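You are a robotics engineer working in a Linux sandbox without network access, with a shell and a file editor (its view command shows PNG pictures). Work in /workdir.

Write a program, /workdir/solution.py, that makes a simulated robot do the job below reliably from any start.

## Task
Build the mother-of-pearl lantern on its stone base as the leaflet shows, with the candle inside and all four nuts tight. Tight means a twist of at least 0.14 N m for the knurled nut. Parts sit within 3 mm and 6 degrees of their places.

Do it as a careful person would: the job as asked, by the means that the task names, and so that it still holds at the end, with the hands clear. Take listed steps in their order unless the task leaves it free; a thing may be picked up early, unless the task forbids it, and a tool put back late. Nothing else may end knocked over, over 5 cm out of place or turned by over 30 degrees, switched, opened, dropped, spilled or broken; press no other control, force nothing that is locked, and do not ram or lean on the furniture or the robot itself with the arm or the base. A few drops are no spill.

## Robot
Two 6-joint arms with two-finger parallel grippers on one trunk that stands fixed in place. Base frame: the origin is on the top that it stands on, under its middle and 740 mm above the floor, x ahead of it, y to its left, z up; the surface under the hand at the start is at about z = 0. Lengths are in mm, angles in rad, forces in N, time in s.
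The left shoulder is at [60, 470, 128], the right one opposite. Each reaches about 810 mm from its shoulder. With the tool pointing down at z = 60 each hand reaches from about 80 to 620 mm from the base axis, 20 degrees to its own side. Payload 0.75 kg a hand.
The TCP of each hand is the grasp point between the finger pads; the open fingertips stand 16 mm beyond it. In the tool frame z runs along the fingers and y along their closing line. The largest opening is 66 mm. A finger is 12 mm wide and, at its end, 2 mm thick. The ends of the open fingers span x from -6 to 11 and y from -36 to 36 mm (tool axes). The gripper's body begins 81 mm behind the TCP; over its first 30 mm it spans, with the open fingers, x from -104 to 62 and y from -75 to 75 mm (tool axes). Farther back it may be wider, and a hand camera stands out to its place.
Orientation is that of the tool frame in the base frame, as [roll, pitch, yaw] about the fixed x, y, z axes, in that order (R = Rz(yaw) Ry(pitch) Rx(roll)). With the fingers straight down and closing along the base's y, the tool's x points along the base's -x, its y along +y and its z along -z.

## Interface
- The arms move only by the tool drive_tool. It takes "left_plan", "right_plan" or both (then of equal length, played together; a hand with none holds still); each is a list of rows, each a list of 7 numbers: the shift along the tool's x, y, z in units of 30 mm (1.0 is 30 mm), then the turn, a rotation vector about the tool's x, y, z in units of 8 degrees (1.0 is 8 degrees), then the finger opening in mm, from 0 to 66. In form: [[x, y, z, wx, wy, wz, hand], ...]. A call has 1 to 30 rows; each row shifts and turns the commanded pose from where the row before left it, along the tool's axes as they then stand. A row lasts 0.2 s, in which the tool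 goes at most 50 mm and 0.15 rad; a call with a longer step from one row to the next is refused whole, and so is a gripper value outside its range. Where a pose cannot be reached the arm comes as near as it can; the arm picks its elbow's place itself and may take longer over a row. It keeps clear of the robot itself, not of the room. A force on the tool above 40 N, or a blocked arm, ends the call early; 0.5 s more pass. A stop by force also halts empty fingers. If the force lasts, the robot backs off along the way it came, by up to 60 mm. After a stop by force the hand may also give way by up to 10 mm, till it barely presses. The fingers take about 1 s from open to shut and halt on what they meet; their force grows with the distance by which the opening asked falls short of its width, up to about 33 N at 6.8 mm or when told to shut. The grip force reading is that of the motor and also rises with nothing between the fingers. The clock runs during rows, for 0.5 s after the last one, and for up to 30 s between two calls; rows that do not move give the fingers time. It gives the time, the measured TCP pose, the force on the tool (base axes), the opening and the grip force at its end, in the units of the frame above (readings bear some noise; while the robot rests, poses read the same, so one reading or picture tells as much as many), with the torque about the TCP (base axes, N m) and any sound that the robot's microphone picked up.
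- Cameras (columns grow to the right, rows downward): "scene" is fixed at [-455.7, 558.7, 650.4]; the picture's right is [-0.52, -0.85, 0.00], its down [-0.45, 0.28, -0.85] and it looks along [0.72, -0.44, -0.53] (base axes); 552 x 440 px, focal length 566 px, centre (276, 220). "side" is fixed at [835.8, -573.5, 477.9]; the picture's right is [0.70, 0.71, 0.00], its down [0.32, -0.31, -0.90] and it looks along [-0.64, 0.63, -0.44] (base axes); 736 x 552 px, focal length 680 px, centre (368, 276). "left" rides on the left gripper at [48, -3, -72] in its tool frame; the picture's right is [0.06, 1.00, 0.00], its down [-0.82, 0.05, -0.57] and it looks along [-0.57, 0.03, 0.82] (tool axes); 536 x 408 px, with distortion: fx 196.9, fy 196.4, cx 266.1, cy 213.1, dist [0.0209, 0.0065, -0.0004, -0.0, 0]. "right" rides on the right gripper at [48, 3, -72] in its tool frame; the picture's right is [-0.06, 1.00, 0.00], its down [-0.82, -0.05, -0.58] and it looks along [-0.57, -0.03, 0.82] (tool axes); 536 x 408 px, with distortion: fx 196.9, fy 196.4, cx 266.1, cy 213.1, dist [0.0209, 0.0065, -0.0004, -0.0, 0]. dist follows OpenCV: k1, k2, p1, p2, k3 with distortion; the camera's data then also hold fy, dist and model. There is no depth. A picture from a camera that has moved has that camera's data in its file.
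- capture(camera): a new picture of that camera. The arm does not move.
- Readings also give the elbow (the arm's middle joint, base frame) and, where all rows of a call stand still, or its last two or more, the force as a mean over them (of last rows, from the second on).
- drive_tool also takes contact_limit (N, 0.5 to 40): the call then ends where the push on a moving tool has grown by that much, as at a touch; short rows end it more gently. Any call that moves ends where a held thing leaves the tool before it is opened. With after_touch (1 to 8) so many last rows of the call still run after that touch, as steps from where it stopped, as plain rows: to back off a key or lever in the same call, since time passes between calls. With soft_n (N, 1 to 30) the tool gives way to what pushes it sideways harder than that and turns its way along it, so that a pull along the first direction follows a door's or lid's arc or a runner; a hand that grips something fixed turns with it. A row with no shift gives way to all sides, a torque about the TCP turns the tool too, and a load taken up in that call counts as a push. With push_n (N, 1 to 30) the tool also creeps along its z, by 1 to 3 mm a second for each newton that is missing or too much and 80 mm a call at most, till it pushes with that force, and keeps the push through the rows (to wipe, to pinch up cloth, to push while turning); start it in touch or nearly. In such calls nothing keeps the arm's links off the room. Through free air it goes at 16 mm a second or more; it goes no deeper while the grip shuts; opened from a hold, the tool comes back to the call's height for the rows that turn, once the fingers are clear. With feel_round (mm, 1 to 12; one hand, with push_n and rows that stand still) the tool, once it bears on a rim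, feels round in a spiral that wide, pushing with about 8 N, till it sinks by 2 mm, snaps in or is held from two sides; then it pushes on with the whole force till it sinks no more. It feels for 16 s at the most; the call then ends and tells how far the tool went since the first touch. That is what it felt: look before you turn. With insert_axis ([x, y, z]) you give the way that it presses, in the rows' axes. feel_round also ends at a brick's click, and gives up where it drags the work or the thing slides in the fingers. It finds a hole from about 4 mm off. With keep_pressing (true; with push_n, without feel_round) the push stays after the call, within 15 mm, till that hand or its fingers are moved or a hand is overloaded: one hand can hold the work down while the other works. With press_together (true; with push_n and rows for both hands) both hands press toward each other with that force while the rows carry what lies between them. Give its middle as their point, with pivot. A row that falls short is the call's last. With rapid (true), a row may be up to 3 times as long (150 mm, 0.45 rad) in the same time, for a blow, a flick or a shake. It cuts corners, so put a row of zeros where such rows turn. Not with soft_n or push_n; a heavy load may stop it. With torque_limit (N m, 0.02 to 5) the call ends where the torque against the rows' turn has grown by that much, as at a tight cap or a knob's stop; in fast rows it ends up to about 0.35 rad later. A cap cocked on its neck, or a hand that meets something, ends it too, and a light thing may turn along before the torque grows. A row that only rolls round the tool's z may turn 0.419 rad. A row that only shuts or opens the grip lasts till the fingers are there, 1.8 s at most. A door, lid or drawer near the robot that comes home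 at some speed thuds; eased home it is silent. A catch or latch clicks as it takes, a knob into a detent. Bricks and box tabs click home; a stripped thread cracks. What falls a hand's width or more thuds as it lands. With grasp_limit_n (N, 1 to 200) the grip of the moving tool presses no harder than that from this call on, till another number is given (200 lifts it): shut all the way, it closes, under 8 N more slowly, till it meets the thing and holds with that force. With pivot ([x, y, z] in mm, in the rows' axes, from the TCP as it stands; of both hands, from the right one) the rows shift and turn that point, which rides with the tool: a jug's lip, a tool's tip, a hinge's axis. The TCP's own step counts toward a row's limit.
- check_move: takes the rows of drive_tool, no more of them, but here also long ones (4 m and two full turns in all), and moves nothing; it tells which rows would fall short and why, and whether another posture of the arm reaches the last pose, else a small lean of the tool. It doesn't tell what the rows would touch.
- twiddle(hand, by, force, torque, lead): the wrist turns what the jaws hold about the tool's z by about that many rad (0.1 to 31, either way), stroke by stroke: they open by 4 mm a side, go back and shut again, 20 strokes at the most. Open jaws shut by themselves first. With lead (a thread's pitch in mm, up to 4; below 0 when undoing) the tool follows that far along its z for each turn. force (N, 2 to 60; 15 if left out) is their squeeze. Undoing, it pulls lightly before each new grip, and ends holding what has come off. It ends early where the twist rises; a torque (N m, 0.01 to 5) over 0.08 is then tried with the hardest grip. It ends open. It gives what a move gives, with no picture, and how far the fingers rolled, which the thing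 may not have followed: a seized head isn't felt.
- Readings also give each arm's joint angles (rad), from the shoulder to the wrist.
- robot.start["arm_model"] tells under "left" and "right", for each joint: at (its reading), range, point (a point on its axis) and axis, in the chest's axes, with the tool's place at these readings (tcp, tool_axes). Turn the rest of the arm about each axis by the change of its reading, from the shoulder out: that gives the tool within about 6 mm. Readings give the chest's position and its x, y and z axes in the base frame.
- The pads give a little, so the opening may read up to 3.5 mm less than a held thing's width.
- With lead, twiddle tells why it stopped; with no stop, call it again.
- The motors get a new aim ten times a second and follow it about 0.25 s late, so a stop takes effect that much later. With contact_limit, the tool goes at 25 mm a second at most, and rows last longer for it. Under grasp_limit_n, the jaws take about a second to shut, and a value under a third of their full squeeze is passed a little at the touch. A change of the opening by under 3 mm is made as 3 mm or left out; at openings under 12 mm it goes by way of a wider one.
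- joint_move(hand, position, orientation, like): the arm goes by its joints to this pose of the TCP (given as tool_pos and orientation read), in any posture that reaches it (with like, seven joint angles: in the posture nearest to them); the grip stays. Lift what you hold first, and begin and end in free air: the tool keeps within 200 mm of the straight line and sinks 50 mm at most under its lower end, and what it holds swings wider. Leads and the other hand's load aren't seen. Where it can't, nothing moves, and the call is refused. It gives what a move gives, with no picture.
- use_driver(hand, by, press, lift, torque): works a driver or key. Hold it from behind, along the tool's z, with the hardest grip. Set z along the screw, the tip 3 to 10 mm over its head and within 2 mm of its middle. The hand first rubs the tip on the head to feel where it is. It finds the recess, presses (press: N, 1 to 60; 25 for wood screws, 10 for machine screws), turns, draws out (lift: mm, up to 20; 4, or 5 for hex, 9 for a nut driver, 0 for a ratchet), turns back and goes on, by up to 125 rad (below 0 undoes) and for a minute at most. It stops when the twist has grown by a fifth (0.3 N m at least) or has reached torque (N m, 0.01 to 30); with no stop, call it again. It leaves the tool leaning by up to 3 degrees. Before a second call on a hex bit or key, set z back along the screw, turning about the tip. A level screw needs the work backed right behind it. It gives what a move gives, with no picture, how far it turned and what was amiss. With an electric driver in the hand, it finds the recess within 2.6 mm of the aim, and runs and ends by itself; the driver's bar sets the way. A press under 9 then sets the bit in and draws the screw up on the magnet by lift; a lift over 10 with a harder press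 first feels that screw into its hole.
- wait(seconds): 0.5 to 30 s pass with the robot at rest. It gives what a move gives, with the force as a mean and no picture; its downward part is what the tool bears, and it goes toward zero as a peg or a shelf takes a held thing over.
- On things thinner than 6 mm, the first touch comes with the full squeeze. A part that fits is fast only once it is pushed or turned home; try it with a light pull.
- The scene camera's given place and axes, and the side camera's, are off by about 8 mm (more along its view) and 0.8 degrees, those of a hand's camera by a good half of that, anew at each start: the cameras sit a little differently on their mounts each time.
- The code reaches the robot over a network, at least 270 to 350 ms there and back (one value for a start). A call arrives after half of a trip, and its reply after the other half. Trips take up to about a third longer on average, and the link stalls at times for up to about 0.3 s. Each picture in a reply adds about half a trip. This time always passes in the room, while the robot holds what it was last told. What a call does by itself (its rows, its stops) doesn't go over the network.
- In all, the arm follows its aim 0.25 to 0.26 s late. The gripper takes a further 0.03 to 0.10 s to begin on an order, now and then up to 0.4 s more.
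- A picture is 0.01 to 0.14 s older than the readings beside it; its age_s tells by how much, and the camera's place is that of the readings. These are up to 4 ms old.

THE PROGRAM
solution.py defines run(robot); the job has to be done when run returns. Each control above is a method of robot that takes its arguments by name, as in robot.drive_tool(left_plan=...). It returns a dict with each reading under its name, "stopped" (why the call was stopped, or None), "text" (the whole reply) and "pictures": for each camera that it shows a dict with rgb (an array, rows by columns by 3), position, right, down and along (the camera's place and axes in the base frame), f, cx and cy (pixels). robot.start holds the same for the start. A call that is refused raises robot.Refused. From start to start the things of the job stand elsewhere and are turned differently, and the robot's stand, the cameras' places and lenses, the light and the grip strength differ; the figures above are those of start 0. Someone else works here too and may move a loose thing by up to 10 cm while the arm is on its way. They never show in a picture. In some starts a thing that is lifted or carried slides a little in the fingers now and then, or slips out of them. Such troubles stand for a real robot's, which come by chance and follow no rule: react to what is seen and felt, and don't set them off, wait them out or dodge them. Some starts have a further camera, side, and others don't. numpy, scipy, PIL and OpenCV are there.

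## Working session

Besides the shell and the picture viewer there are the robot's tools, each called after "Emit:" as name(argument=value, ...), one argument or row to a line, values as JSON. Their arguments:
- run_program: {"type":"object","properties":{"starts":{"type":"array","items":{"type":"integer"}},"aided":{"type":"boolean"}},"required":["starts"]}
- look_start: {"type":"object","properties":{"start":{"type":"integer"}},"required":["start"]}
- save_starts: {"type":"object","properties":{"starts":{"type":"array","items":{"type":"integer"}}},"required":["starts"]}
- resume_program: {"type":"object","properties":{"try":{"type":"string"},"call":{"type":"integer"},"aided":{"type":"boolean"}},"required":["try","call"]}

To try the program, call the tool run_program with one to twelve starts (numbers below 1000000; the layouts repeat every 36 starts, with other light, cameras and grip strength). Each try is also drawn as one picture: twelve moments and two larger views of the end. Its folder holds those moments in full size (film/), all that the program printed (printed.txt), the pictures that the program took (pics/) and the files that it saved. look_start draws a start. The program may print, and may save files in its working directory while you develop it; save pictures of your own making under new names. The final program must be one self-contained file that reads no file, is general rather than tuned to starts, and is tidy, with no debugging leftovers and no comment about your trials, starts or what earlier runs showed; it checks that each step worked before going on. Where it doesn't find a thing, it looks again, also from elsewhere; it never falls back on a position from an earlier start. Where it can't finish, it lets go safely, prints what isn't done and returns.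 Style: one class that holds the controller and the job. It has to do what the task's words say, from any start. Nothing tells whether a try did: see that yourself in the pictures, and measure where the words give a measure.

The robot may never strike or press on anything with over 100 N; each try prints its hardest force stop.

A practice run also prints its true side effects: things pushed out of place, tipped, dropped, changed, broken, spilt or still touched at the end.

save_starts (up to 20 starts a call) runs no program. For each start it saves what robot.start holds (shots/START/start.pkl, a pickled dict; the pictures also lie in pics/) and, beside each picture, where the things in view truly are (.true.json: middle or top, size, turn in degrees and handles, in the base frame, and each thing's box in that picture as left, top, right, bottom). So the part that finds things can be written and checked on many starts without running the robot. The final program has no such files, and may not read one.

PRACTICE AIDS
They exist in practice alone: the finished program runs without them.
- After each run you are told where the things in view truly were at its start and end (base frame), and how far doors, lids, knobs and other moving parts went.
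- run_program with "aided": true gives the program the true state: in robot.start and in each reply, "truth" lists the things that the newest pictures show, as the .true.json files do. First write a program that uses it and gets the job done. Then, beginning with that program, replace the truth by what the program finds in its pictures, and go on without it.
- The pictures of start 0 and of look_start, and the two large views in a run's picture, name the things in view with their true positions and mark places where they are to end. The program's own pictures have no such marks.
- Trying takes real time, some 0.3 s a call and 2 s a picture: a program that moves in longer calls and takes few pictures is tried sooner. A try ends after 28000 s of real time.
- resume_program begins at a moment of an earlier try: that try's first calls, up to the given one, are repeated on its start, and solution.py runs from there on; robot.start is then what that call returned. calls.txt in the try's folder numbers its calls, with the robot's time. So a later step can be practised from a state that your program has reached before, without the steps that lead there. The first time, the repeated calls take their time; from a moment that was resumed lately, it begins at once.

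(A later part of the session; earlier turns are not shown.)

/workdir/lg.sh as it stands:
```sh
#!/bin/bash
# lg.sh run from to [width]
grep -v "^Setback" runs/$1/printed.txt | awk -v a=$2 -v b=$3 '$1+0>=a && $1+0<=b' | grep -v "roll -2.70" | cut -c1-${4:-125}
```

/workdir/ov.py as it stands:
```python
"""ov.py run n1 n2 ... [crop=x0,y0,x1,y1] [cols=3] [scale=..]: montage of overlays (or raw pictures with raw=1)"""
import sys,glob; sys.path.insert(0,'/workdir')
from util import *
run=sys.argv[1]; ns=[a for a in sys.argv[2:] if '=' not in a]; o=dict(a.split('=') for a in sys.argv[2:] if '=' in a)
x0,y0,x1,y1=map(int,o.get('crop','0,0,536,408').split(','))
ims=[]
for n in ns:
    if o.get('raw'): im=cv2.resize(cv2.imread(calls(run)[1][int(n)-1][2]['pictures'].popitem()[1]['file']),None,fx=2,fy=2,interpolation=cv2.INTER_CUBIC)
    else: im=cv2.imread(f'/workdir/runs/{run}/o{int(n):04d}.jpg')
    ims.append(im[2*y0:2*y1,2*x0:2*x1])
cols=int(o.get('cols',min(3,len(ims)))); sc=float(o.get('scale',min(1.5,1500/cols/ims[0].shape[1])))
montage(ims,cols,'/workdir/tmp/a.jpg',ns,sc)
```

```bash
cd /workdir; cat src/h_handling.py; cat dev.py 2>/dev/null || cat src/dev.py
```

```text
    # ---- handling

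    def confirm(self, part):
        """Checks by the last picture that a part, or what it stands in, is where it was."""
        thing = part.parent or part
        if max(thing.share or 0, part.share or 0) < (0.6 if part.kind == "nut" else 0.3):
            self.lose(part if thing is self.base else thing)
            raise Trouble(f"the {thing.kind} is not where it was")

    def withdraw(self, arm, height):
        """Lifts the hand straight up to a height."""
        self.glide(arm, shift(z=max(height - self.pose(arm)[2, 3], 0)) @ self.pose(arm), 7)

    def take(self, hold):
        """Grips a part and lifts it clear."""
        arm, part, grasp = hold.arm, hold.station.part, hold.grasp

        def tool(rise=0.0):
            return shift(z=rise) @ self.pose(part) @ hold.like @ grasp.tool

        part.tried.append((arm.side, tool()))
        self.call_on(arm)
        self.travel(arm, tool(hold.station.rise), grasp.opening)
        self.look(arm)
        self.note("confirm", part.share, (part.parent or part).share)  # DEV
        self.confirm(part)
        arm.clear_above = tool(hold.station.rise)[2, 3]
        if part.parent is self.base:
            self.glide(arm, tool(hold.station.rise - 15))
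            self.look(arm)
        for _ in range(3):
            self.glide(arm, tool())
            self.look(arm)
            miss = step_of(inv(tool()) @ self.pose(arm))
            self.note("take miss", miss[:3].round(1), (miss[3:] / DEG).round(1), "share %.2f" % (part.share or 0))  # DEV
            if (abs(miss[:3]) < [1.8, 1.3, 1.8]).all():
                break
        if abs(miss[:3]).max() > 5:
            raise Trouble(f"the {arm.side} hand does not get to the {part.kind}")
        self.set_grip(arm, 0)
        self.note("gripped %.1f of %.1f" % (arm.opening, grasp.width), self.reading[arm.side + "_finger_force"])  # DEV
        if not -2.5 < arm.opening - grasp.width < 1.5:
            self.set_grip(arm, grasp.opening)
            self.lose(part)
            raise Trouble(f"the fingers did not get the {part.kind}")
        arm.held, part.width, part.seat = part, arm.opening, None
        part.handled += 1
        held = self.pose(arm) @ motion(-miss * [1, 0, 1, 0, 1, 0]) @ inv(grasp.tool)
        self.locate(part, arm, held, [1, 0.4, 1, 0.7, 1.5, 0.7], self.pose(arm))
        self.withdraw(arm, arm.clear_above)
        self.look(arm)
        self.note("held", self.show(part.local @ grasp.tool), "share %.2f" % (part.share or 0))  # DEV

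    def leave(self, hold):
        """Brings the held part to its place and lets go of it."""
        arm, station, part = hold.arm, hold.station, hold.arm.held
        if part.kind == "nut" and station.seat is not None:
            self.wind_back(hold)
        above = shift(z=station.rise) @ self.place_of(station) @ hold.like @ inv(part.local)
        self.call_on(arm)
        self.travel(arm, above)
        arm.clear_above = above[2, 3]
        eyes = [arm] + (self.watch(arm, station.rise) if part.kind in PLATES and station.parent is self.base else [])
        for eye in eyes:
            self.look(eye)
        self.lower(hold, eyes)
        arm.held, part.regrip, released = None, False, self.pose(part)
        self.set_grip(arm, min(part.width + (10 if station.gate else 30), 66))
        self.note_at(part, station, self.place_of(station) @ hold.like, 1.5)
        self.withdraw(arm, arm.clear_above)
        shares = []
        for eye in eyes:
            self.look(eye)
            shares.append(part.share or 0)
            self.note("left", self.show(inv(self.place_of(station) @ hold.like) @ self.pose(part)), "share %.2f" % (part.share or 0))  # DEV
        height = (self.pose(part) - self.place_of(station))[2, 3]
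        if max(shares) < 0.28:
            self.lose(part)
            part.last = released
            raise Trouble(f"the {part.kind} is not where it was left")
        if height > 3 and not part.slack:
            part.seat = None
            raise Trouble(f"the {part.kind} is stuck {height:.0f} mm above its place")
        if height < 0 and station.parent:
            part.local = shift(z=-height) @ part.local

    def lower(self, hold, eyes):
        """Lines the held part up over its place and lowers it, wiggling it through the opening where it catches."""
        arm, station = hold.arm, hold.station
        part, gate, grip = arm.held, station.gate, arm.held.local

        def goal():
            return self.place_of(station) @ hold.like

        def miss():
            """How far each corner of the part's foot is from its place."""
            corners = carry(goal(), part.form.corners)
            foot = corners[:, 2] < corners[:, 2].min() + 0.5
            return (carry(self.pose(part), part.form.corners) - corners)[foot]

        def sink(height, wiggle=0.0, **options):
            """Gives how high the part's foot then is."""
            tool = shift(z=height) @ goal() @ inv(grip)
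            if wiggle:
                self.wiggle(arm, tool, wiggle, 1.5 * DEG)
            else:
                self.glide(arm, tool, **options)
            for eye in eyes:
                self.look(eye)
            self.note("  wiggle" if wiggle else "  to", "%.1f:" % height, self.show(inv(goal()) @ self.pose(part)), "share %.2f" % (part.share or 0), self.show(grip @ inv(part.local)))  # DEV
            return miss()[:, 2].max()

        def enter(depth, limit, wiggle):
            return sink(depth, stride=4, learn=False) < limit or sink(depth, wiggle) < limit

        end = hold.drop or -2
        for attempt in range(3):
            if norm(step_of(inv(hold.grasp.tool) @ inv(part.local)) * [1, 1, 1, 60, 60, 60]) > 4 + 4 * (part.kind == "pane"):
                raise Trouble(f"the {part.kind} has slid in the fingers")
            for _ in range(3):
                grip = part.local
                sink(gate + 5)
                if norm(miss()[:, :2].mean(0)) < 1.2 or not gate:
                    break
            if not gate:
                sink(-1.5, stride=3, learn=False)
                return
            if part.kind == "nut":
                enter(gate - 4.5, gate - 0.7, 1.5 + attempt / 2)
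                if self.catch_thread(arm, goal()):
                    return
            else:
                steps = [(depth, depth + slack, wiggle) for depth, slack, wiggle in ((gate - 5, 3, 2.5 + attempt), (gate - 17, 5, 2))
                         if depth > end + 4]
                limit = end + 4 if part.kind not in PLATES else max(end + 12, gate / 2 - 3) if len(steps) > 1 else end + 6
                if all(enter(*step) for step in steps + [(end, limit, 1.5 if steps else 2.5 + attempt)]):
                    return
            sink(gate + 8)
        part.regrip = True
        raise Trouble(f"the {part.kind} does not go in")

    def put_down(self, arm):
        """Lowers the held part to a free spot of the table just as it hangs, and lets go."""
        part = arm.held
        low = carry(self.pose(part), part.form.corners)[:, 2].min()
        start, world = shift(z=-low) @ self.pose(arm), self.obstacles(part)
        hand, outward = self.hand(arm, [part.width + 20], part), chain(arm.side, arm.joints)[1][:3, 0]
        for reach, turn in itertools.product((0, -60, -120, -180, 60), np.arange(0, 90, 6) * DEG * -np.sign(arm.joints[0])):
            swing = shift(*SHOULDERS[arm.side]) @ spin(2, turn) @ shift(*reach * outward - SHOULDERS[arm.side])
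            joints = self.joints_to(arm, swing @ start)
            if np.minimum(joints - JOINT_LOW, JOINT_HIGH - joints).min() > 0 and clearance(hand, swing @ start, world, 20) >= 20:
                self.travel(arm, shift(z=40) @ swing @ start)
                arm.clear_above = self.pose(arm)[2, 3] + 40
                self.glide(arm, swing @ start, 4, learn=False)
                self.set_grip(arm, min(part.width + 20, 66))
                arm.held = None
                self.lose(part)
                return self.clear_hands()
        raise Trouble(f"there is no room to set the {part.kind} down")

    # ---- screwing

    def wind_back(self, hold):
        """Turns a hold about the nut's axis to where the wrist begins a stroke."""
        wrist = self.joints_to(hold.arm, self.place_of(hold.station) @ hold.like @ hold.grasp.tool)[5]
        hold.like = hold.like @ spin(2, wrist + STROKE)

    def roll(self, arm, wrist, stride=0.2, **limits):
        """Turns the wrist alone to an angle; gives whether that was stopped."""
        count = int(abs(wrist - arm.aim[5]) / stride) + 1
        rows = [[0.0] * 5 + [float(wrist - arm.aim[5]) / count / (8 * DEG), arm.grip]] * count
        arm.aim = np.r_[arm.aim[:5], wrist]
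        stopped = any(self.order("drive_tool", arm, **{arm.side + "_plan": rows[first:first + 30]}, **limits)
                      for first in range(0, count, 30))
        self.note("  roll %.2f -> %.3f" % (wrist, arm.joints[5]), arm.opening, self.reading[arm.side + "_ft_force"], "twist %.2f" % self.twist(arm), "STOP" * stopped)  # DEV
        if stopped:
            self.take_over(arm, arm.joints)
        self.check_hold(arm)
        return stopped

    def twist(self, arm):
        """The torque that opposes screwing in."""
        return -chain(arm.side, arm.joints)[6][:3, 2] @ self.reading[arm.side + "_torque"]

    def catch_thread(self, arm, seat):
        """Gives the nut on its rod a first stroke and tries it with a light pull; turns back if it is not fast."""
        if not self.roll(arm, STROKE, torque_limit=0.15):
            grip = arm.held.local
            try:
                self.glide(arm, shift(z=7) @ self.pose(arm), 3, learn=False)
            except Trouble:
                if not arm.held:
                    raise
            self.look(arm)
            self.relax(arm)
            self.note("  pulled", self.show(inv(seat) @ self.pose(arm) @ grip))  # DEV
            offset = (self.pose(arm) @ grip - seat)[:3, 3]
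            if offset[2] < THREAD + 3 and norm(offset[:2]) < 7:
                return True
        self.roll(arm, -STROKE)
        return False

    def firm_up(self, arm):
        """Turns the wrist on in small steps, till the twist is ample or the pads have slipped; gives the highest twist."""
        twists, highest = [], 0.0
        while len(twists) < 14 and arm.aim[5] < JOINT_HIGH[5] and highest < AMPLE_TWIST:
            self.roll(arm, arm.aim[5] + 0.025)
            twists.append(self.twist(arm))
            highest = max(highest, sum(twists[-4:]) / 4)
        return highest

    def screw_down(self, nut):
        """Turns a nut down its rod, stroke by stroke, until it is tight."""
        stations = [station for station in self.free_seats(nut, self.obstacles(nut)) if station.seat == nut.seat]
        hold = min((hold for station in stations for hold in self.holds_at(station)), key=lambda hold: hold.cost, default=None)
        if not hold:
            raise Trouble("no hand gets at a nut on its rod")
        self.wind_back(hold)
        arm, seat = hold.arm, hold.station.local

        def height():
            return nut.local[2, 3] - seat[2, 3]

        def tool(rise=0.0):
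            knurl = self.pose(self.base) @ shift(*nut.local[:3, 3]) @ shift(z=KNURL + rise)
            return knurl @ hold.like @ shift(z=-KNURL) @ hold.grasp.tool

        self.call_on(arm)
        self.travel(arm, tool(25), hold.grasp.opening)
        arm.clear_above = tool(25)[2, 3]
        self.look(arm)
        wanted = LEAST_TWIST + 0.04
        for _ in range(14):
            for _ in range(4):
                miss = step_of(inv(tool()) @ self.pose(arm))
                self.note("  nut at %.1f" % height(), "share %.2f" % (nut.share or 0), miss[:3].round(1), "base", self.show(self.base.local))  # DEV
                if norm(miss[:2]) < 1.8 and abs(miss[2] + 0.5) < 3.2:
                    break
                self.glide(arm, tool(), 5)
                self.look(arm)
            self.relax(arm)
            self.set_grip(arm, 0)
            if abs(arm.opening - nut.width) > 2.5:
                self.set_grip(arm, hold.grasp.opening)
                raise Trouble("the fingers did not get the nut on its rod")
            twist = self.roll(arm, STROKE, 0.2 if height() > 1.6 else 0.07, torque_limit=0.12) and self.firm_up(arm)
            sunk = max(height() - PITCH * (arm.joints[5] + STROKE) / (2 * np.pi), 0)
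            self.set_grip(arm, hold.grasp.opening)
            self.locate(nut, self.base, self.pose(self.base) @ seat @ shift(z=sunk), [0.3, 0.3, 0.5, 0.5, 0.5, 0])
            self.roll(arm, -STROKE)
            self.look(arm)
            if twist > wanted and height() < 2.5:
                nut.slack = False
                self.note("  tight at %.1f, twist %.3f" % (height(), twist), "base", self.show(self.base.local))  # DEV
                return self.withdraw(arm, arm.clear_above)
            if twist > LEAST_TWIST:
                wanted = max(wanted - 0.02, LEAST_TWIST)
        raise Trouble("a nut does not come tight")

    # ---- the job

    def start(self):
        """Finds all things and marks the small parts that have to be moved aside before the lantern bars the way."""
        for arm in self.arms.values():
            self.take_over(arm, raised(arm.side, arm.joints, max(280 - self.pose(arm)[2, 3], 5)))
        self.survey()
        for _ in range(2):
            if len(self.known()) < len(self.bodies):
                self.survey(again=True)
        self.stands = [Record(kind="stand", form=STAND, parent=None, local=shift(z=-14) @ frame.local)
                       for frame in self.all("frame") if frame.local is not None]
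        self.make_room()

    def make_room(self):
        for part in self.all("nut") + self.all("cowl"):
            if part.local is not None and self.base.local is not None:
                holds = self.holds_at(self.station(part, None, part.local, self.crowded(part)))
                part.regrip = all(hold.cost > 1.5 for hold in holds)

    def undone(self):
        return [part for kind in PARTS for part in self.all(kind) if part.seat is None or part.slack]

    def pending(self):
        """The parts that the next step is about."""
        undone = self.undone()
        urgent = [part for part in undone if part.regrip or part.slack or part.rank]
        return urgent[:1] or [part for part in undone if part.kind == undone[0].kind]

    def clear_hands(self):
        """Lifts a hand that was left among the things."""
        for arm in self.arms.values():
            height, arm.clear_above = arm.clear_above, 0.0
            if height > self.pose(arm)[2, 3] + 6:
                self.withdraw(arm, height)

    def advance(self, loose):
        """Takes the next step with some loose parts of one kind."""
        self.clear_hands()
        if self.base.local is None:
            return self.find_again(self.base)
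        for arm in self.arms.values():
            if arm.held:
                move = self.next_leave(arm)
                if move: self.describe(move.leave)  # DEV
                return self.leave(move.leave) if move else self.put_down(arm)
        if loose[0].slack:
            return self.screw_down(loose[0])
        lost = [part for part in loose if part not in self.known()]
        if lost:
            return self.find_again(lost[0].parent or lost[0])
        move = self.next_take(loose)
        if not move:
            raise Trouble(f"no hand can bring a {loose[0].kind} to its place")
        self.describe(move.take)  # DEV
        return self.take(move.take)

    def build(self):
        """Works through the leaflet's steps for as long as that gets it on."""
        fewest, patience = len(self.undone()), PATIENCE
        while self.undone() and patience > 0:
            self.checkpoint(None)  # DEV
            try:
                self.advance(self.pending())
                patience -= 1
            except Trouble as trouble:
                self.note("TROUBLE", trouble)  # DEV
                print(f"Setback: {trouble}.")
                patience, self.setbacks = patience - 3, self.setbacks + 1
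            if len(self.undone()) < fewest:
                fewest, patience, self.setbacks = len(self.undone()), PATIENCE, 0

    def finish(self):
        """Sets down what is still held, parks the hands and tells what is not done."""
        for arm in self.arms.values():
            for step in (self.clear_hands, lambda: arm.held and self.put_down(arm), lambda: self.park(arm)):
                try:
                    step()
                except Trouble as trouble:
                    print(f"Setback: {trouble}.")
        undone = [part.kind + " (not tight)" * part.slack for part in self.undone()]
        print("Not in place: " + ", ".join(undone) + "." if undone else "The lantern is built and its nuts are tight.")


def run(robot):
    builder = LanternBuilder(robot)
    try:
        builder.start()
        builder.build()
    finally:
        builder.finish()


# ---- development only ----
import pickle as _pickle, time as _time, os as _os, traceback as _tb
np.set_printoptions(suppress=True, linewidth=200, precision=2)
class _Recorder:
    def __init__(self, robot):
        self._r = robot; self.Refused = robot.Refused; self.start = robot.start; self.calls = []; self.n0 = 0
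    def __getattr__(self, name):
        def call(**kw):
            try:
                out = getattr(self._r, name)(**kw)
            except self.Refused as e:
                self.calls.append((name, kw, 'REFUSED ' + str(e))); raise
            slim = dict(out); slim['pictures'] = {c: {k: v for k, v in p.items() if k != 'rgb'} for c, p in out.get('pictures', {}).items()}
            self.calls.append((name, kw, slim))
            return out
        return call
_moves = []
def _n(s): return s.robot.n0 + len(s.robot.calls)
def _note(s, *a): print('%4d' % _n(s), *a, flush=True)
def _trace(s, view, bodies, edges, match, share):
    if not hasattr(view, 'marks'): view.marks = {}
    view.marks[getattr(bodies[0], 'name', 'f')] = (edges.places, match.support, share)
def _keep(s, view):
    im = cv2.resize(np.clip(view.rgb[:, :, ::-1], 0, 255).astype(np.uint8), None, fx=2, fy=2, interpolation=cv2.INTER_CUBIC)
    for places, support, share in getattr(view, 'marks', {}).values():
        for (u, v), g in zip(places, support):
            col = (255, 0, 255) if share < 0.25 else (0, 255, 0) if g > 0.3 else (0, 200, 255) if g > 0.1 else (0, 0, 255)
            cv2.circle(im, (int(((u + .5) * 2 - .5) * 16), int(((v + .5) * 2 - .5) * 16)), 18, col, -1, cv2.LINE_AA, 4)
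    cv2.imwrite('o%04d.jpg' % _n(s), im, [cv2.IMWRITE_JPEG_QUALITY, 80])
def _tally(s, arm, start, path, learn):
    _moves.append(dict(n=_n(s), side=arm.side, start=start, path=np.array(path), end=arm.joints, aim=arm.aim, way=arm.way, leads=arm.leads.copy(), learn=learn, held=arm.held and arm.held.kind))
def _show(s, T):
    d = step_of(T); return '(%.1f %.1f %.1f | %.1f %.1f %.1f)' % (*d[:3], *(d[3:] / DEG))
def _describe(s, h):
    s.note('LEAVE' if h.arm.held else 'TAKE', (h.arm.held or h.station.part).name, h.arm.side, 'tilt %.0f' % np.degrees(np.arctan2(h.grasp.tool[0, 2], -h.grasp.tool[2, 2])),
           '%s seat %s q %s cost %.1f drop %d' % (s.place_of(h.station)[:3, 3].round(), h.station.seat, s.joints_to(h.arm, s.place_of(h.station) @ h.like @ h.grasp.tool).round(2), h.cost, h.drop))
def _checkpoint(s, kind):
    d = {k: v for k, v in s.__dict__.items() if k != 'robot'}
    _pickle.dump(d, open('ck%04d.pkl' % _n(s), 'wb'))
for _k, _v in dict(note=_note, trace=_trace, keep=_keep, tally=_tally, show=_show, describe=_describe, checkpoint=_checkpoint).items(): setattr(LanternBuilder, _k, _v)
def _resume(robot, path):
    s = LanternBuilder.__new__(LanternBuilder); s.__dict__.update(_pickle.load(open(path, 'rb'))); s.robot = robot
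    robot.n0 = int(path[-8:-4])
    for b in s.bodies: b.form = SHAPES[b.kind]; b.__dict__.setdefault('slack', False); b.__dict__.setdefault('rank', 0); b.__dict__.setdefault('tried', [])
    s.__dict__.setdefault('stands', []); s.__dict__.setdefault('setbacks', 0)
    return s
_run = run
def main(robot): _run(robot)
def run(robot):
    rec = _Recorder(robot)
    try:
        main(rec)
    except Exception:
        print(_tb.format_exc()[-400:])
    finally:
        _pickle.dump((robot.start, rec.calls), open('calls.pkl', 'wb')); _pickle.dump(_moves, open('moves.pkl', 'wb'))
        print('calls', len(rec.calls), 'cpu %.0f' % _time.process_time(), ' ' * 1500)
```

```bash
cd /workdir; ./lg.sh 023_start115 740 1000 150 | tail -70; cat lab.py
```

```text
 790   pulled (0.5 0.3 5.9 | -0.4 -0.5 52.0)
 793 left (0.5 0.4 6.8 | 0.1 0.4 155.1) share 0.72
 798   nut at 6.3 share 0.67 [  1.8   1.9 -24.7] base (328.3 -99.8 0.0 | 0.0 0.0 -2.5)
 800   nut at 6.1 share 0.71 [ 0.4  2.7 -0.1] base (328.1 -99.9 0.0 | 0.0 0.0 -2.7)
 802   nut at 6.0 share 0.76 [0.9 1.9 1.1] base (328.1 -99.9 0.0 | 0.0 0.0 -2.8)
 804   nut at 5.9 share 0.73 [1.  1.8 0.6] base (328.0 -99.9 0.0 | 0.0 0.0 -2.9)
 809   roll 2.70 -> 2.688 20.5 [1.4, 3.3, 0.6] twist -0.00 
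 812   nut at 5.5 share 0.76 [1.7 2.5 0.2] base (328.6 -100.7 0.0 | 0.0 0.0 -3.1)
 814   nut at 5.4 share 0.78 [1.1 2.1 0. ] base (328.6 -101.0 0.0 | 0.0 0.0 -3.3)
 816   nut at 5.3 share 0.78 [1.6 2.  0. ] base (328.7 -101.1 0.0 | 0.0 0.0 -3.4)
 818   nut at 5.3 share 0.78 [1.5 1.9 0.4] base (328.8 -101.2 0.0 | 0.0 0.0 -3.4)
 823   roll 2.70 -> 2.686 20.8 [0.7, 3.4, 0.3] twist 0.09 
 826   nut at 4.5 share 0.77 [ 1.   1.8 -0.3] base (329.4 -102.0 0.0 | 0.0 0.0 -3.4)
 828   nut at 4.5 share 0.77 [ 0.6  1.1 -0.5] base (329.9 -102.4 0.0 | 0.0 0.0 -3.4)
 831   roll 2.70 -> 2.690 20.8 [6.2, 7.4, 4.8] twist 0.00 
 834   nut at 3.5 share 0.81 [ 2.   2.6 -1.4] base (330.0 -102.8 0.0 | 0.0 0.0 -3.4)
 836   nut at 3.5 share 0.78 [0.4 2.5 1.6] base (330.1 -102.8 0.0 | 0.0 0.0 -3.4)
 838   nut at 3.4 share 0.76 [0.3 2.5 1.3] base (330.1 -102.8 0.0 | 0.0 0.0 -3.4)
 840   nut at 3.4 share 0.76 [0.5 2.4 1.2] base (330.2 -102.9 0.0 | 0.0 0.0 -3.4)
 845   roll 2.70 -> 2.684 20.8 [-3.2, 0.7, 1.1] twist 0.02 
 848   nut at 2.7 share 0.83 [1.8 3.1 1. ] base (330.3 -103.1 0.0 | 0.0 0.0 -3.5)
 850   nut at 2.7 share 0.78 [2.  2.6 0.9] base (330.3 -103.3 0.0 | 0.0 0.0 -3.6)
 852   nut at 2.7 share 0.77 [2.1 2.4 0.9] base (330.3 -103.4 0.0 | 0.0 0.0 -3.6)
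 854   nut at 2.7 share 0.81 [2.2 2.2 0.8] base (330.3 -103.5 0.0 | 0.0 0.0 -3.6)
 859   roll 2.70 -> 2.686 20.8 [-1.3, 1.5, -1.1] twist 0.06 
 862   nut at 1.9 share 0.76 [ 2.8  1.1 -0.5] base (331.2 -104.5 0.0 | 0.0 0.0 -3.6)
 864   nut at 2.0 share 0.79 [ 2.2  1.1 -0.3] base (331.5 -105.0 0.0 | 0.0 0.0 -3.5)
 866   nut at 1.9 share 0.80 [0.9 1.6 1.2] base (331.9 -105.4 0.0 | 0.0 0.0 -3.5)
 869   roll 2.70 -> 2.691 20.8 [-4.6, -3.1, -3.0] twist 0.08 
 872   nut at 1.2 share 0.80 [ 2.3  1.8 -0.3] base (332.3 -106.2 0.0 | 0.0 0.0 -3.5)
 874   nut at 1.2 share 0.78 [ 0.7  1.8 -0.3] base (332.7 -106.7 0.0 | 0.0 0.0 -3.5)
 876   nut at 1.2 share 0.73 [ 0.7  1.6 -0.5] base (332.8 -106.9 0.0 | 0.0 0.0 -3.5)
 879   roll 2.70 -> -1.969 20.8 [-5.1, -3.5, 0.1] twist -0.18 STOP
 881   roll -1.94 -> -1.962 20.8 [-3.5, -4.3, -2.6] twist 0.22 
 882   roll -1.92 -> -1.934 20.8 [-11.7, -10.8, -8.6] twist 0.22 
 883   roll -1.89 -> -1.913 20.8 [-9.7, -9.1, -7.5] twist 0.24 
 884   roll -1.87 -> -1.885 20.8 [-8.6, -9.1, -6.6] twist 0.25 
 885   roll -1.84 -> -1.862 20.5 [-7.5, -6.5, -4.5] twist 0.23 
 886   roll -1.82 -> -1.833 20.5 [-7.7, -7.5, -3.4] twist 0.24 
 887   roll -1.79 -> -1.813 20.5 [-8.6, -9.0, -4.5] twist 0.26 
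 888   roll -1.77 -> -1.775 20.5 [-8.4, -9.3, -5.1] twist 0.12 
 889   roll -1.74 -> -1.759 20.5 [-1.9, -2.0, -0.3] twist 0.17 
 890   roll -1.72 -> -1.733 20.5 [-6.9, -8.0, -2.4] twist 0.20 
 891   roll -1.69 -> -1.712 20.5 [-6.7, -6.9, -3.5] twist 0.22 
 892   roll -1.67 -> -1.684 20.5 [-8.3, -9.3, -2.9] twist 0.23 
 893   roll -1.64 -> -1.662 20.5 [-8.1, -10.2, -3.6] twist 0.17 
 894   roll -1.62 -> -1.639 20.5 [-7.7, -9.9, -4.2] twist 0.21 
 897   tight at 1.1, twist 0.242 base (332.7 -107.3 0.0 | 0.0 0.0 -3.6)
 898 TAKE nut 4 right tilt 0 [ 537. -396.    0.] seat None q [ 0.15  0.56  1.45  0.02  1.13 -0.06] cost 0.0 drop 0
 902 confirm 0.998679341781857 0.998679341781857
 904 take miss [ 0.5 -0.4 -0.3] [0.1 0.3 0. ] share 1.10
 905 gripped 20.8 of 22.0 23.7
 906 STOP stopped in row 10 (right hand): the held thing left the tool; the commanded pose is now the measured one [ 539. -397.   64.]
 908 TROUBLE the nut slipped out of the fingers
 917 discover nut 4 [ 522. -361.    0.] [0. 0. 1.] rank 0 [0.9, 0.38, 0.57]
 917 discover nut 4 [ 524. -360.   22.] [ 0.  0. -1.] rank 2 [1.04, 0.49, 0.63]
 926 discover nut 4 [ 524. -360.    0.] [0. 0. 1.] rank 0 [0.47, 0.53, 0.52]
 926 discover nut 4 [ 524. -360.   22.] [ 0.  0. -1.] rank 2 [0.87, 0.88, 1.01]
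 926 TROUBLE no hand can bring a nut to its place
 926 TROUBLE no hand can bring a nut to its place
 926 TROUBLE no hand can bring a nut to its place
 926 TROUBLE no hand can bring a nut to its place
 926 TROUBLE no hand can bring a nut to its place
 926 TROUBLE no hand can bring a nut to its place
 926 TROUBLE no hand can bring a nut to its place
 926 TROUBLE no hand can bring a nut to its place
 926 TROUBLE no hand can bring a nut to its place
 926 TROUBLE no hand can bring a nut to its place
 926 TROUBLE no hand can bring a nut to its place
 926 TROUBLE no hand can bring a nut to its place
import os; os.environ['OPENBLAS_NUM_THREADS']='1'
import sys; sys.path.insert(0,'/workdir')
import types
core=types.ModuleType('core'); sys.modules['core']=core
exec(compile(open('/workdir/core.py').read(),'/workdir/core.py','exec'),core.__dict__); exec(compile(open('/workdir/dev.py').read(),'/workdir/dev.py','exec'),core.__dict__)
from core import *
import time,pickle,glob,json
from util import *
class Lab(LanternBuilder):
    def __init__(s,start): super().__init__(Record(start=start,n0=0,calls=[]))
    def view(s,side,pic,opening=66):
        arm=s.arms[side]; v=develop(pic); v.arm=arm
        v.joints=joints_for(side,camera_pose(pic)@inv(arm.mount)); v.opening=opening; s.revisit(v); return v
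    def keep(s,view): pass
    def checkpoint(s,kind): pass
def overlay(view,scale=2):
    im=cv2.resize(np.clip(view.rgb[:,:,::-1],0,255).astype(np.uint8),None,fx=scale,fy=scale,interpolation=cv2.INTER_CUBIC)
    for places,support,share in getattr(view,'marks',{}).values():
        for (u,v),g in zip(places,support):
            col=(255,0,255) if share<0.25 else (0,255,0) if g>0.3 else (0,200,255) if g>0.1 else (0,0,255)
            cv2.circle(im,(int(((u+.5)*scale-.5)*16),int(((v+.5)*scale-.5)*16)),18,col,-1,cv2.LINE_AA,4)
    return im
def start_of(n): return pickle.load(open(f'/workdir/shots/{n}/start.pkl','rb'))
def truth(n):
    T={}
    for f in glob.glob(f'/workdir/shots/{n%36}/pics/*.true.json'):
        for t in json.load(open(f))['things']: T[(t['name'],*t['centre'])]=t
    return list(T.values())
def picture(cs,n):
    side,p=list(cs[n-1][2]['pictures'].items())[0]; p=dict(p); p['rgb']=cv2.imread(p['file'])[:,:,::-1].copy(); return side,p
def restore(run,n):
    """the builder as of the last checkpoint before call n"""
    f=[f for f in sorted(glob.glob(f'/workdir/runs/{run}/ck*.pkl')) if int(f[-8:-4])<n][-1]
    L=Lab.__new__(Lab); L.__dict__.update(pickle.load(open(f,'rb'))); L.robot=Record(n0=n,calls=[])
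    for b in L.bodies: b.form=SHAPES[b.kind]; b.__dict__.setdefault("rank",0); b.__dict__.setdefault("tried",[])
    L.__dict__.setdefault('stands', []); L.__dict__.setdefault('setbacks', 0)
    return L
def opening_at(cs,n,side):
    for c in cs[:n][::-1]:
        if isinstance(c[2],dict) and side+'_opening' in c[2]: return c[2][side+'_opening']
    return 66.
```

```bash
cd /workdir; ./lg.sh 023_start129 940 1130 170 | tail -120
```

```text
 940   roll 2.70 -> 2.697 19.7 [4.2, -2.8, 2.1] twist 0.08 
 943   nut at 4.6 share 0.13 [-1.7  2.   3.7] base (328.5 -1.0 0.0 | 0.0 0.0 -5.4)
 945   nut at 4.6 share 0.19 [-1.4  1.7  4.4] base (328.5 -1.0 0.0 | 0.0 0.0 -5.4)
 947   nut at 4.6 share 0.16 [-0.8  1.2  4.7] base (328.5 -1.0 0.0 | 0.0 0.0 -5.4)
 949   nut at 4.6 share 0.21 [-0.9  1.3  4.7] base (328.5 -1.0 0.0 | 0.0 0.0 -5.4)
 954   roll 2.70 -> 0.977 18.2 [10.8, -14.3, 9.0] twist -0.16 STOP
 956   roll 1.00 -> 0.995 18.2 [-14.4, 17.9, -7.8] twist 0.10 
 957   roll 1.03 -> 1.016 18.2 [-12.8, 17.6, -8.2] twist 0.12 
 958   roll 1.05 -> 1.040 18.2 [-13.9, 18.1, -9.7] twist 0.15 
 959   roll 1.08 -> 1.063 18.2 [-13.5, 18.0, -8.7] twist 0.16 
 960   roll 1.10 -> 1.086 18.2 [-13.9, 18.3, -8.4] twist 0.21 
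 961   roll 1.13 -> 1.115 18.2 [-13.9, 18.4, -9.4] twist 0.18 
 962   roll 1.15 -> 1.136 18.2 [-14.7, 18.4, -7.9] twist 0.15 
 963   roll 1.18 -> 1.162 18.2 [-14.1, 18.6, -8.5] twist 0.18 
 964   roll 1.20 -> 1.185 18.2 [-14.3, 19.5, -7.6] twist 0.18 
 965   roll 1.23 -> 1.211 18.2 [-14.1, 18.3, -8.4] twist 0.22 
 966   roll 1.25 -> 1.234 18.2 [-14.4, 18.4, -8.5] twist 0.15 
 967   roll 1.28 -> 1.260 18.2 [-11.3, 14.7, -4.5] twist 0.22 
 968   roll 1.30 -> 1.281 18.2 [15.5, -19.6, 11.8] twist 0.22 
 969   roll 1.33 -> 1.309 18.2 [16.0, -20.5, 12.4] twist 0.20 
 972   nut at 4.0 share 0.16 [-3.7 -1.   9.3] base (328.5 -1.0 0.0 | 0.0 0.0 -5.4)
 974   nut at 4.0 share 0.22 [-0.2 -0.1 -5.5] base (328.5 -1.0 0.0 | 0.0 0.0 -5.4)
 976   nut at 4.0 share 0.16 [-0.2  0.1  4.6] base (328.5 -1.0 0.0 | 0.0 0.0 -5.4)
 978   nut at 4.0 share 0.20 [-0.3  0.8  2.2] base (328.5 -1.0 0.0 | 0.0 0.0 -5.4)
 981   roll 2.70 -> 2.693 20.2 [7.7, -5.4, 2.4] twist 0.07 
 984   nut at 3.1 share 0.09 [-0.5  1.7 -0.5] base (328.5 -1.0 0.0 | 0.0 0.0 -5.4)
 987   roll 2.70 -> 2.693 20.2 [2.7, 4.3, 0.0] twist 0.10 
 990   nut at 2.2 share 0.07 [-0.4  1.7 -1.2] base (328.5 -1.0 0.0 | 0.0 0.0 -5.4)
 993   roll 2.70 -> 2.697 19.4 [-3.3, 13.1, -3.3] twist 0.05 
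 996   nut at 1.4 share 0.06 [-0.8  1.7 -4.9] base (328.5 -1.0 0.0 | 0.0 0.0 -5.4)
 998   nut at 1.4 share 0.07 [ 0.4  0.6 -0.4] base (328.5 -1.0 0.0 | 0.0 0.0 -5.4)
1001 TROUBLE the fingers did not get the nut on its rod
1005   nut at 1.4 share 0.06 [ -0.    0.5 -24.6] base (328.5 -1.0 0.0 | 0.0 0.0 -5.4)
1007   nut at 1.4 share 0.05 [-0.   0.1 -0.1] base (328.5 -1.0 0.0 | 0.0 0.0 -5.4)
1010 TROUBLE the fingers did not get the nut on its rod
1014   nut at 1.4 share 0.05 [ -0.2   0.6 -25.3] base (328.5 -1.0 0.0 | 0.0 0.0 -5.4)
1016   nut at 1.4 share 0.04 [-0.  0. -1.] base (328.5 -1.0 0.0 | 0.0 0.0 -5.4)
1019 TROUBLE the fingers did not get the nut on its rod
1023   nut at 1.4 share 0.03 [  0.5   0.4 -21.7] base (328.5 -1.0 0.0 | 0.0 0.0 -5.4)
1025   nut at 1.4 share 0.06 [-0.2  0.3 -0.4] base (328.5 -1.0 0.0 | 0.0 0.0 -5.4)
1028 TROUBLE the fingers did not get the nut on its rod
1032   nut at 1.4 share 0.03 [  0.2   1.  -24.7] base (328.5 -1.0 0.0 | 0.0 0.0 -5.4)
1034   nut at 1.4 share 0.03 [ 0.5  0.6 -1. ] base (328.5 -1.0 0.0 | 0.0 0.0 -5.4)
1037 TROUBLE the fingers did not get the nut on its rod
1041   nut at 1.4 share 0.04 [  0.7   0.6 -24.9] base (328.5 -1.0 0.0 | 0.0 0.0 -5.4)
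1043   nut at 1.4 share 0.04 [ 0.5  0.7 -1.5] base (328.5 -1.0 0.0 | 0.0 0.0 -5.4)
1046 TROUBLE the fingers did not get the nut on its rod
1050   nut at 1.4 share 0.03 [  0.1   1.  -21.8] base (328.5 -1.0 0.0 | 0.0 0.0 -5.4)
1052   nut at 1.4 share 0.03 [ 1.1 -0.3  0.3] base (328.5 -0.9 0.0 | 0.0 0.0 -5.4)
1055 TROUBLE the fingers did not get the nut on its rod
1059   nut at 1.4 share 0.03 [  0.3  -0.1 -24.8] base (328.5 -0.9 0.0 | 0.0 0.0 -5.4)
1061   nut at 1.4 share 0.06 [ 0.5 -0.3  0.1] base (328.5 -0.9 0.0 | 0.0 0.0 -5.4)
1064 TROUBLE the fingers did not get the nut on its rod
1068   nut at 1.4 share 0.03 [  0.7  -0.3 -22.8] base (328.5 -0.9 0.0 | 0.0 0.0 -5.4)
1070   nut at 1.4 share 0.04 [-0.2 -0.2  1.4] base (328.5 -0.9 0.0 | 0.0 0.0 -5.4)
1073 TROUBLE the fingers did not get the nut on its rod
1077   nut at 1.4 share 0.03 [ -0.1   0.5 -23.2] base (328.5 -0.9 0.0 | 0.0 0.0 -5.4)
1079   nut at 1.4 share 0.04 [0.1 0.1 1.1] base (328.5 -0.9 0.0 | 0.0 0.0 -5.4)
1082 TROUBLE the fingers did not get the nut on its rod
1086   nut at 1.4 share 0.03 [ -0.5   0.2 -23.7] base (328.5 -0.9 0.0 | 0.0 0.0 -5.4)
1088   nut at 1.4 share 0.03 [-0.5  0.3 -0.1] base (328.5 -0.9 0.0 | 0.0 0.0 -5.4)
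1091 TROUBLE the fingers did not get the nut on its rod
1095   nut at 1.4 share 0.03 [  0.4   0.2 -22.8] base (328.5 -0.9 0.0 | 0.0 0.0 -5.4)
1097   nut at 1.4 share 0.04 [0.2 0.2 0.8] base (328.5 -0.9 0.0 | 0.0 0.0 -5.4)
1100 TROUBLE the fingers did not get the nut on its rod
```

```bash
cd /workdir; ./lg.sh 023_start129 820 942 170 | tail -90
```

```text
 820   roll 2.70 -> 2.690 20.6 [8.0, 10.6, -2.3] twist 0.05 
 823   pulled (0.3 0.5 5.5 | 0.1 -0.5 51.8)
 826 left (0.3 0.1 6.4 | 0.0 0.1 146.9) share 0.91
 831   nut at 6.2 share 0.75 [ -0.3   1.1 -28.5] base (327.4 2.2 0.0 | 0.0 0.0 -2.8)
 833   nut at 6.0 share 0.91 [-1.1  0.3 -3.2] base (327.2 2.1 0.0 | 0.0 0.0 -2.9)
 836   roll 2.70 -> 2.698 20.6 [6.6, 5.2, -0.1] twist 0.07 
 839   nut at 5.4 share 0.87 [-2.2 -1.2 -5. ] base (327.6 1.6 0.0 | 0.0 0.0 -3.1)
 841   nut at 5.2 share 0.80 [-1.1 -0.1  0.1] base (327.7 1.4 0.0 | 0.0 0.0 -3.2)
 844   roll 2.70 -> 2.690 20.4 [6.4, 7.2, 3.0] twist 0.02 
 847   nut at 5.1 share 0.75 [-1.2 -0.9 -1.8] base (327.6 0.9 0.0 | 0.0 0.0 -3.4)
 850   roll 2.70 -> 2.693 20.6 [-7.1, -10.6, -5.6] twist 0.05 
 853   nut at 4.5 share 0.82 [-1.4 -0.5 -3. ] base (327.3 0.7 0.0 | 0.0 0.0 -3.7)
 856   roll 2.70 -> 2.690 20.6 [-8.4, -14.7, -8.0] twist 0.03 
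 859   nut at 4.0 share 0.77 [-1.5 -1.  -3.2] base (327.1 0.3 0.0 | 0.0 0.0 -3.9)
 862   roll 2.70 -> 2.691 20.6 [-6.5, -12.6, -4.3] twist 0.04 
 865   nut at 3.1 share 0.75 [-1.9 -0.5 -4.3] base (326.9 0.0 0.0 | 0.0 0.0 -4.2)
 867   nut at 2.6 share 0.64 [-0.3 -0.1  1.2] base (326.7 -0.4 0.0 | 0.0 0.0 -4.5)
 870   roll 2.70 -> 2.690 20.6 [-5.4, -8.0, -5.0] twist 0.08 
 873   nut at 1.6 share 0.71 [-0.8  0.   0. ] base (326.5 -0.5 0.0 | 0.0 0.0 -4.7)
 876   roll 2.70 -> -2.367 20.6 [6.3, 8.5, 5.2] twist -0.14 STOP
 878   roll -2.34 -> -2.358 20.6 [6.6, 8.9, 5.5] twist 0.22 
 879   roll -2.32 -> -2.335 20.6 [7.3, 8.6, 6.1] twist 0.25 
 880   roll -2.29 -> -2.311 20.6 [7.2, 8.7, 4.4] twist 0.27 
 881   roll -2.27 -> -2.290 20.6 [7.3, 7.9, 5.6] twist 0.29 
 884   tight at 1.2, twist 0.254 base (326.3 -0.8 0.0 | 0.0 0.0 -4.9)
 885 TAKE nut 2 right tilt 0 [ 137. -179.    0.] seat None q [ 1.32  0.06  2.25 -0.    0.85  0.06] cost 0.0 drop 0
 888 confirm 0.738680035580371 0.738680035580371
 890 take miss [-0.7  0.5  0.8] [ 0.  -0.1 -0.1] share 0.94
 891 gripped 20.4 of 22.0 32.6
 893 held (-0.0 0.1 -0.8 | 0.1 0.7 -0.0) share 0.70
 893 LEAVE nut 2 right tilt 1 [120.  40.   0.] seat None q [ 1.46  0.66  1.29  0.    1.2  -0.07] cost 0.0 drop 0
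 898   to 5.0: (-0.2 -0.4 1.8 | 0.1 -0.1 0.1) share 0.61 (0.0 0.0 -0.0 | 0.1 0.2 -0.0)
 900   to -1.5: (-0.6 -0.4 -1.6 | 0.1 -0.0 0.1) share 0.65 (0.1 0.0 -0.1 | 0.2 0.4 -0.0)
 903 left (-0.4 0.2 0.0 | 0.0 0.0 0.0) share 0.93
 903 TAKE nut 2 left tilt 0 [120.  40.   0.] seat None q [-1.42  0.42  1.69 -0.02  1.07  0.09] cost 0.0 drop 0
 910 confirm 0.9962320104426452 0.9962320104426452
 912 take miss [-0.3 -0.9 -0.2] [ 0.  -0.  -0.1] share 1.02
 913 gripped 20.4 of 22.0 33.0
 915 held (-0.0 0.0 -0.3 | 0.0 -0.8 0.0) share 0.70
 915 LEAVE nut 2 left tilt -1 [376.  39. 145.] seat 2 q [-0.93  0.68  0.74 -0.01  1.75  2.24] cost 1.9 drop 0
 921   to 13.5: (-0.1 0.3 10.7 | 0.1 0.4 0.1) share 0.58 (-0.0 -0.0 0.1 | 0.0 -0.4 -0.0)
 923   to 4.0: (-0.3 -0.2 5.8 | -0.0 -0.1 -0.0) share 0.55 (-0.2 -0.0 0.2 | 0.0 0.2 -0.0)
 924   roll 2.70 -> 2.697 20.4 [6.4, -7.5, -3.5] twist 0.03 
 927   pulled (-0.1 0.0 5.0 | 0.6 -0.6 51.3)
 930 left (0.2 -0.0 5.4 | 0.1 0.0 -102.9) share 0.90
 935   nut at 5.4 share 0.74 [ -0.2   2.  -22.2] base (328.5 -1.1 0.0 | 0.0 0.0 -5.4)
 937   nut at 5.5 share 0.87 [-0.7  1.6 -0.1] base (328.5 -1.0 0.0 | 0.0 0.0 -5.4)
 940   roll 2.70 -> 2.697 19.7 [4.2, -2.8, 2.1] twist 0.08 
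```

```bash
cd /workdir; python ov.py 023_start129 935 937 943 945 972 984 cols=3; sed -n 930,955p runs/023_start129/calls.txt | cut -c1-220
```

```text
930 1902.0 s capture
931 1903.6 s joint_move
932 1910.7 s drive_tool
933 1917.5 s drive_tool
934 1919.2 s drive_tool
935 1919.5 s capture
936 1922.2 s drive_tool
937 1922.5 s capture
938 1923.8 s drive_tool
939 1925.3 s drive_tool
940 1932.3 s drive_tool
941 1933.8 s drive_tool
942 1940.2 s drive_tool
943 1940.5 s capture
944 1942.2 s drive_tool
945 1942.5 s capture
946 1944.2 s drive_tool
947 1944.5 s capture
948 1946.2 s drive_tool
949 1946.5 s capture
950 1948.2 s drive_tool
951 1948.5 s capture
952 1949.8 s drive_tool
953 1951.5 s drive_tool
954 1957.2 s drive_tool
955 1958.3 s joint_move
```

View /workdir/tmp/a.jpg

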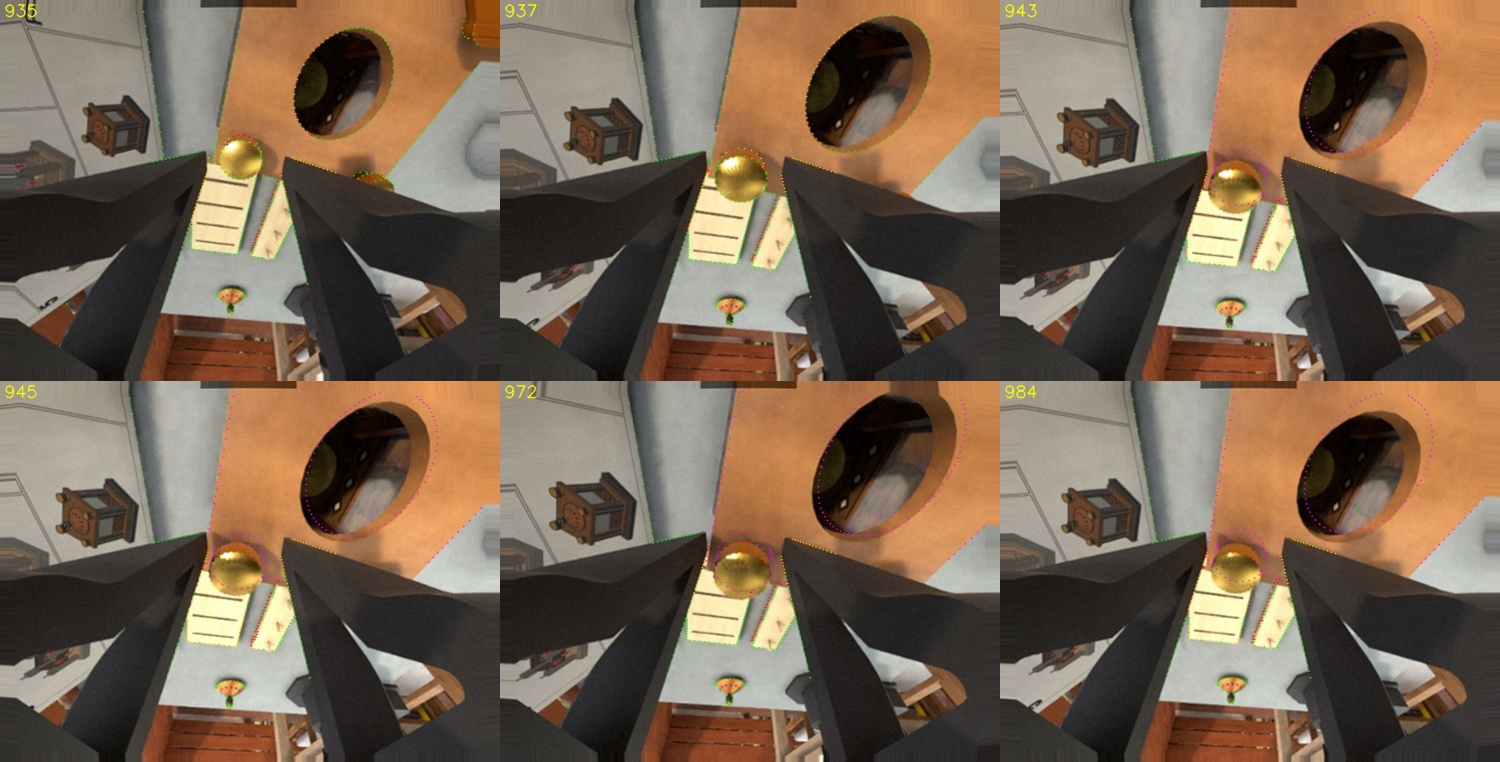

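```bash
cd /workdir; for r in runs/023_*; do echo == $r; grep -E "TROUBLE|STOP stopped|tight at" $r/printed.txt | cut -c1-130 | uniq -f1 | head -14; done
```

```text
== runs/023_start109
 274 STOP stopped in row 9 (right hand): the held thing left the tool; the commanded pose is now the measured one [  60. -117.  13
 276 TROUBLE the post slipped out of the fingers
 745   tight at 0.6, twist 0.271 base (331.0 -101.1 0.0 | 0.0 0.0 -0.1)
 833   tight at 0.6, twist 0.258 base (328.4 -102.9 0.0 | 0.0 0.0 -0.6)
 926   tight at 0.4, twist 0.253 base (325.3 -101.8 0.0 | 0.0 0.0 -1.7)
 930 TROUBLE the nut is not where it was
1055   tight at 0.6, twist 0.257 base (326.9 -101.6 0.0 | 0.0 0.0 -2.7)
== runs/023_start110
  59 TROUBLE the cup is not where it was
 300 TROUBLE the panel has slid in the fingers
 815 TROUBLE the frame does not go in
 927   tight at 0.8, twist 0.258 base (282.2 -54.4 0.0 | 0.0 0.0 -1.3)
1009   tight at 0.7, twist 0.265 base (279.6 -55.6 0.0 | 0.0 0.0 -1.9)
1113   tight at 0.5, twist 0.262 base (277.2 -53.8 0.0 | 0.0 0.0 -1.5)
1207   tight at 0.7, twist 0.276 base (276.8 -56.4 0.0 | 0.0 0.0 -1.4)
== runs/023_start111
 811   tight at -0.0, twist 0.258 base (333.9 -101.7 0.0 | 0.0 0.0 -0.7)
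 851 TROUBLE the nut is not where it was left
 982   tight at 0.3, twist 0.252 base (329.6 -107.0 0.0 | 0.0 0.0 -0.8)
1078   tight at 0.9, twist 0.272 base (323.9 -106.9 0.0 | 0.0 0.0 -0.6)
1167   tight at 0.4, twist 0.263 base (321.0 -110.7 0.0 | 0.0 0.0 -2.8)
== runs/023_start115
 767   tight at 0.3, twist 0.257 base (329.4 -99.1 0.0 | 0.0 0.0 -1.3)
 897   tight at 1.1, twist 0.242 base (332.7 -107.3 0.0 | 0.0 0.0 -3.6)
 906 STOP stopped in row 10 (right hand): the held thing left the tool; the commanded pose is now the measured one [ 539. -397.   
 908 TROUBLE the nut slipped out of the fingers
 926 TROUBLE no hand can bring a nut to its place
== runs/023_start118
 663   tight at 0.3, twist 0.250 base (323.3 -4.6 0.0 | 0.0 0.0 2.6)
 762   tight at 0.6, twist 0.259 base (320.4 -0.6 0.0 | 0.0 0.0 2.6)
 856   tight at 0.9, twist 0.251 base (321.1 -4.4 0.0 | 0.0 0.0 0.6)
 978   tight at 0.4, twist 0.266 base (323.2 -2.9 0.0 | 0.0 0.0 0.1)
== runs/023_start120
 613   tight at 0.6, twist 0.260 base (322.4 104.5 0.0 | 0.0 0.0 0.4)
 618 TROUBLE the nut is not where it was
 720   tight at 0.4, twist 0.270 base (322.2 105.9 0.0 | 0.0 0.0 0.5)
 837   tight at 0.7, twist 0.280 base (323.4 105.6 0.0 | 0.0 0.0 -0.5)
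 948   tight at 1.0, twist 0.255 base (322.7 105.3 0.0 | 0.0 0.0 -0.3)
== runs/023_start124
 317 TROUBLE the panel has slid in the fingers
 719   tight at 0.8, twist 0.264 base (333.0 4.1 0.0 | 0.0 0.0 -0.2)
 807   tight at 0.4, twist 0.253 base (330.8 0.7 0.0 | 0.0 0.0 -0.0)
 896   tight at 0.7, twist 0.256 base (329.9 -2.6 0.0 | 0.0 0.0 -1.8)
1023   tight at 0.4, twist 0.255 base (330.0 3.7 0.0 | 0.0 0.0 -0.7)
== runs/023_start126
 645   tight at 0.7, twist 0.253 base (329.7 102.4 0.0 | 0.0 0.0 -1.5)
 754   tight at 0.3, twist 0.257 base (328.6 105.9 0.0 | 0.0 0.0 -1.8)
 869   tight at 0.6, twist 0.260 base (328.9 106.6 0.0 | 0.0 0.0 -2.3)
 979   tight at 1.3, twist 0.256 base (324.9 107.5 0.0 | 0.0 0.0 -4.1)
== runs/023_start127
  82 TROUBLE the cup is not where it was
 751   tight at 1.1, twist 0.257 base (328.5 -101.9 0.0 | 0.0 0.0 -1.8)
 837   tight at 0.4, twist 0.252 base (330.8 -105.6 0.0 | 0.0 0.0 -4.3)
 948   tight at 1.2, twist 0.270 base (325.4 -102.8 0.0 | 0.0 0.0 -7.4)
1037   tight at 0.6, twist 0.254 base (320.2 -99.6 0.0 | 0.0 0.0 -10.0)
== runs/023_start129
 703   tight at 0.6, twist 0.258 base (333.1 -0.9 0.0 | 0.0 0.0 -0.7)
 801   tight at 0.5, twist 0.257 base (329.9 4.2 0.0 | 0.0 0.0 -1.8)
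 884   tight at 1.2, twist 0.254 base (326.3 -0.8 0.0 | 0.0 0.0 -4.9)
1001 TROUBLE the fingers did not get the nut on its rod
== runs/023_start131
  77 TROUBLE the nut is not where it was
 752   tight at 1.2, twist 0.246 base (329.1 4.4 0.0 | 0.0 0.0 -1.0)
 848   tight at 0.9, twist 0.240 base (326.5 7.9 0.0 | 0.0 0.0 0.3)
 873 TROUBLE the nut is not where it was left
 966   tight at -0.3, twist 0.252 base (320.1 -1.5 0.0 | 0.0 0.0 3.1)
 987 TROUBLE the right arm was stopped: out of reach
1003 TROUBLE the nut is not where it was
1125   tight at 0.4, twist 0.264 base (319.6 -2.8 0.0 | 0.0 0.0 4.6)
== runs/023_start137
 722   tight at 0.7, twist 0.256 base (332.2 -2.3 0.0 | 0.0 0.0 0.8)
 815   tight at 0.5, twist 0.273 base (331.4 -4.5 0.0 | 0.0 0.0 1.8)
 839 STOP stopped in row 3 (right hand): the force on the tool passed its limit at 40 N (the readings are from after the stop); th
 841 TROUBLE the right arm was stopped: stopped in row 3 (right hand): the force on the tool passed its limit at 40 N (the reading
 842 STOP stopped in row 5 (right hand): the force on the tool passed its limit at 40 N (the readings are from after the stop); th
 844 TROUBLE the right arm was stopped: stopped in row 5 (right hand): the force on the tool passed its limit at 40 N (the reading
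 928   tight at 0.8, twist 0.256 base (333.8 -8.0 0.0 | 0.0 0.0 0.8)
1025   tight at 2.1, twist 0.276 base (334.9 -2.2 0.0 | 0.0 0.0 3.0)
```

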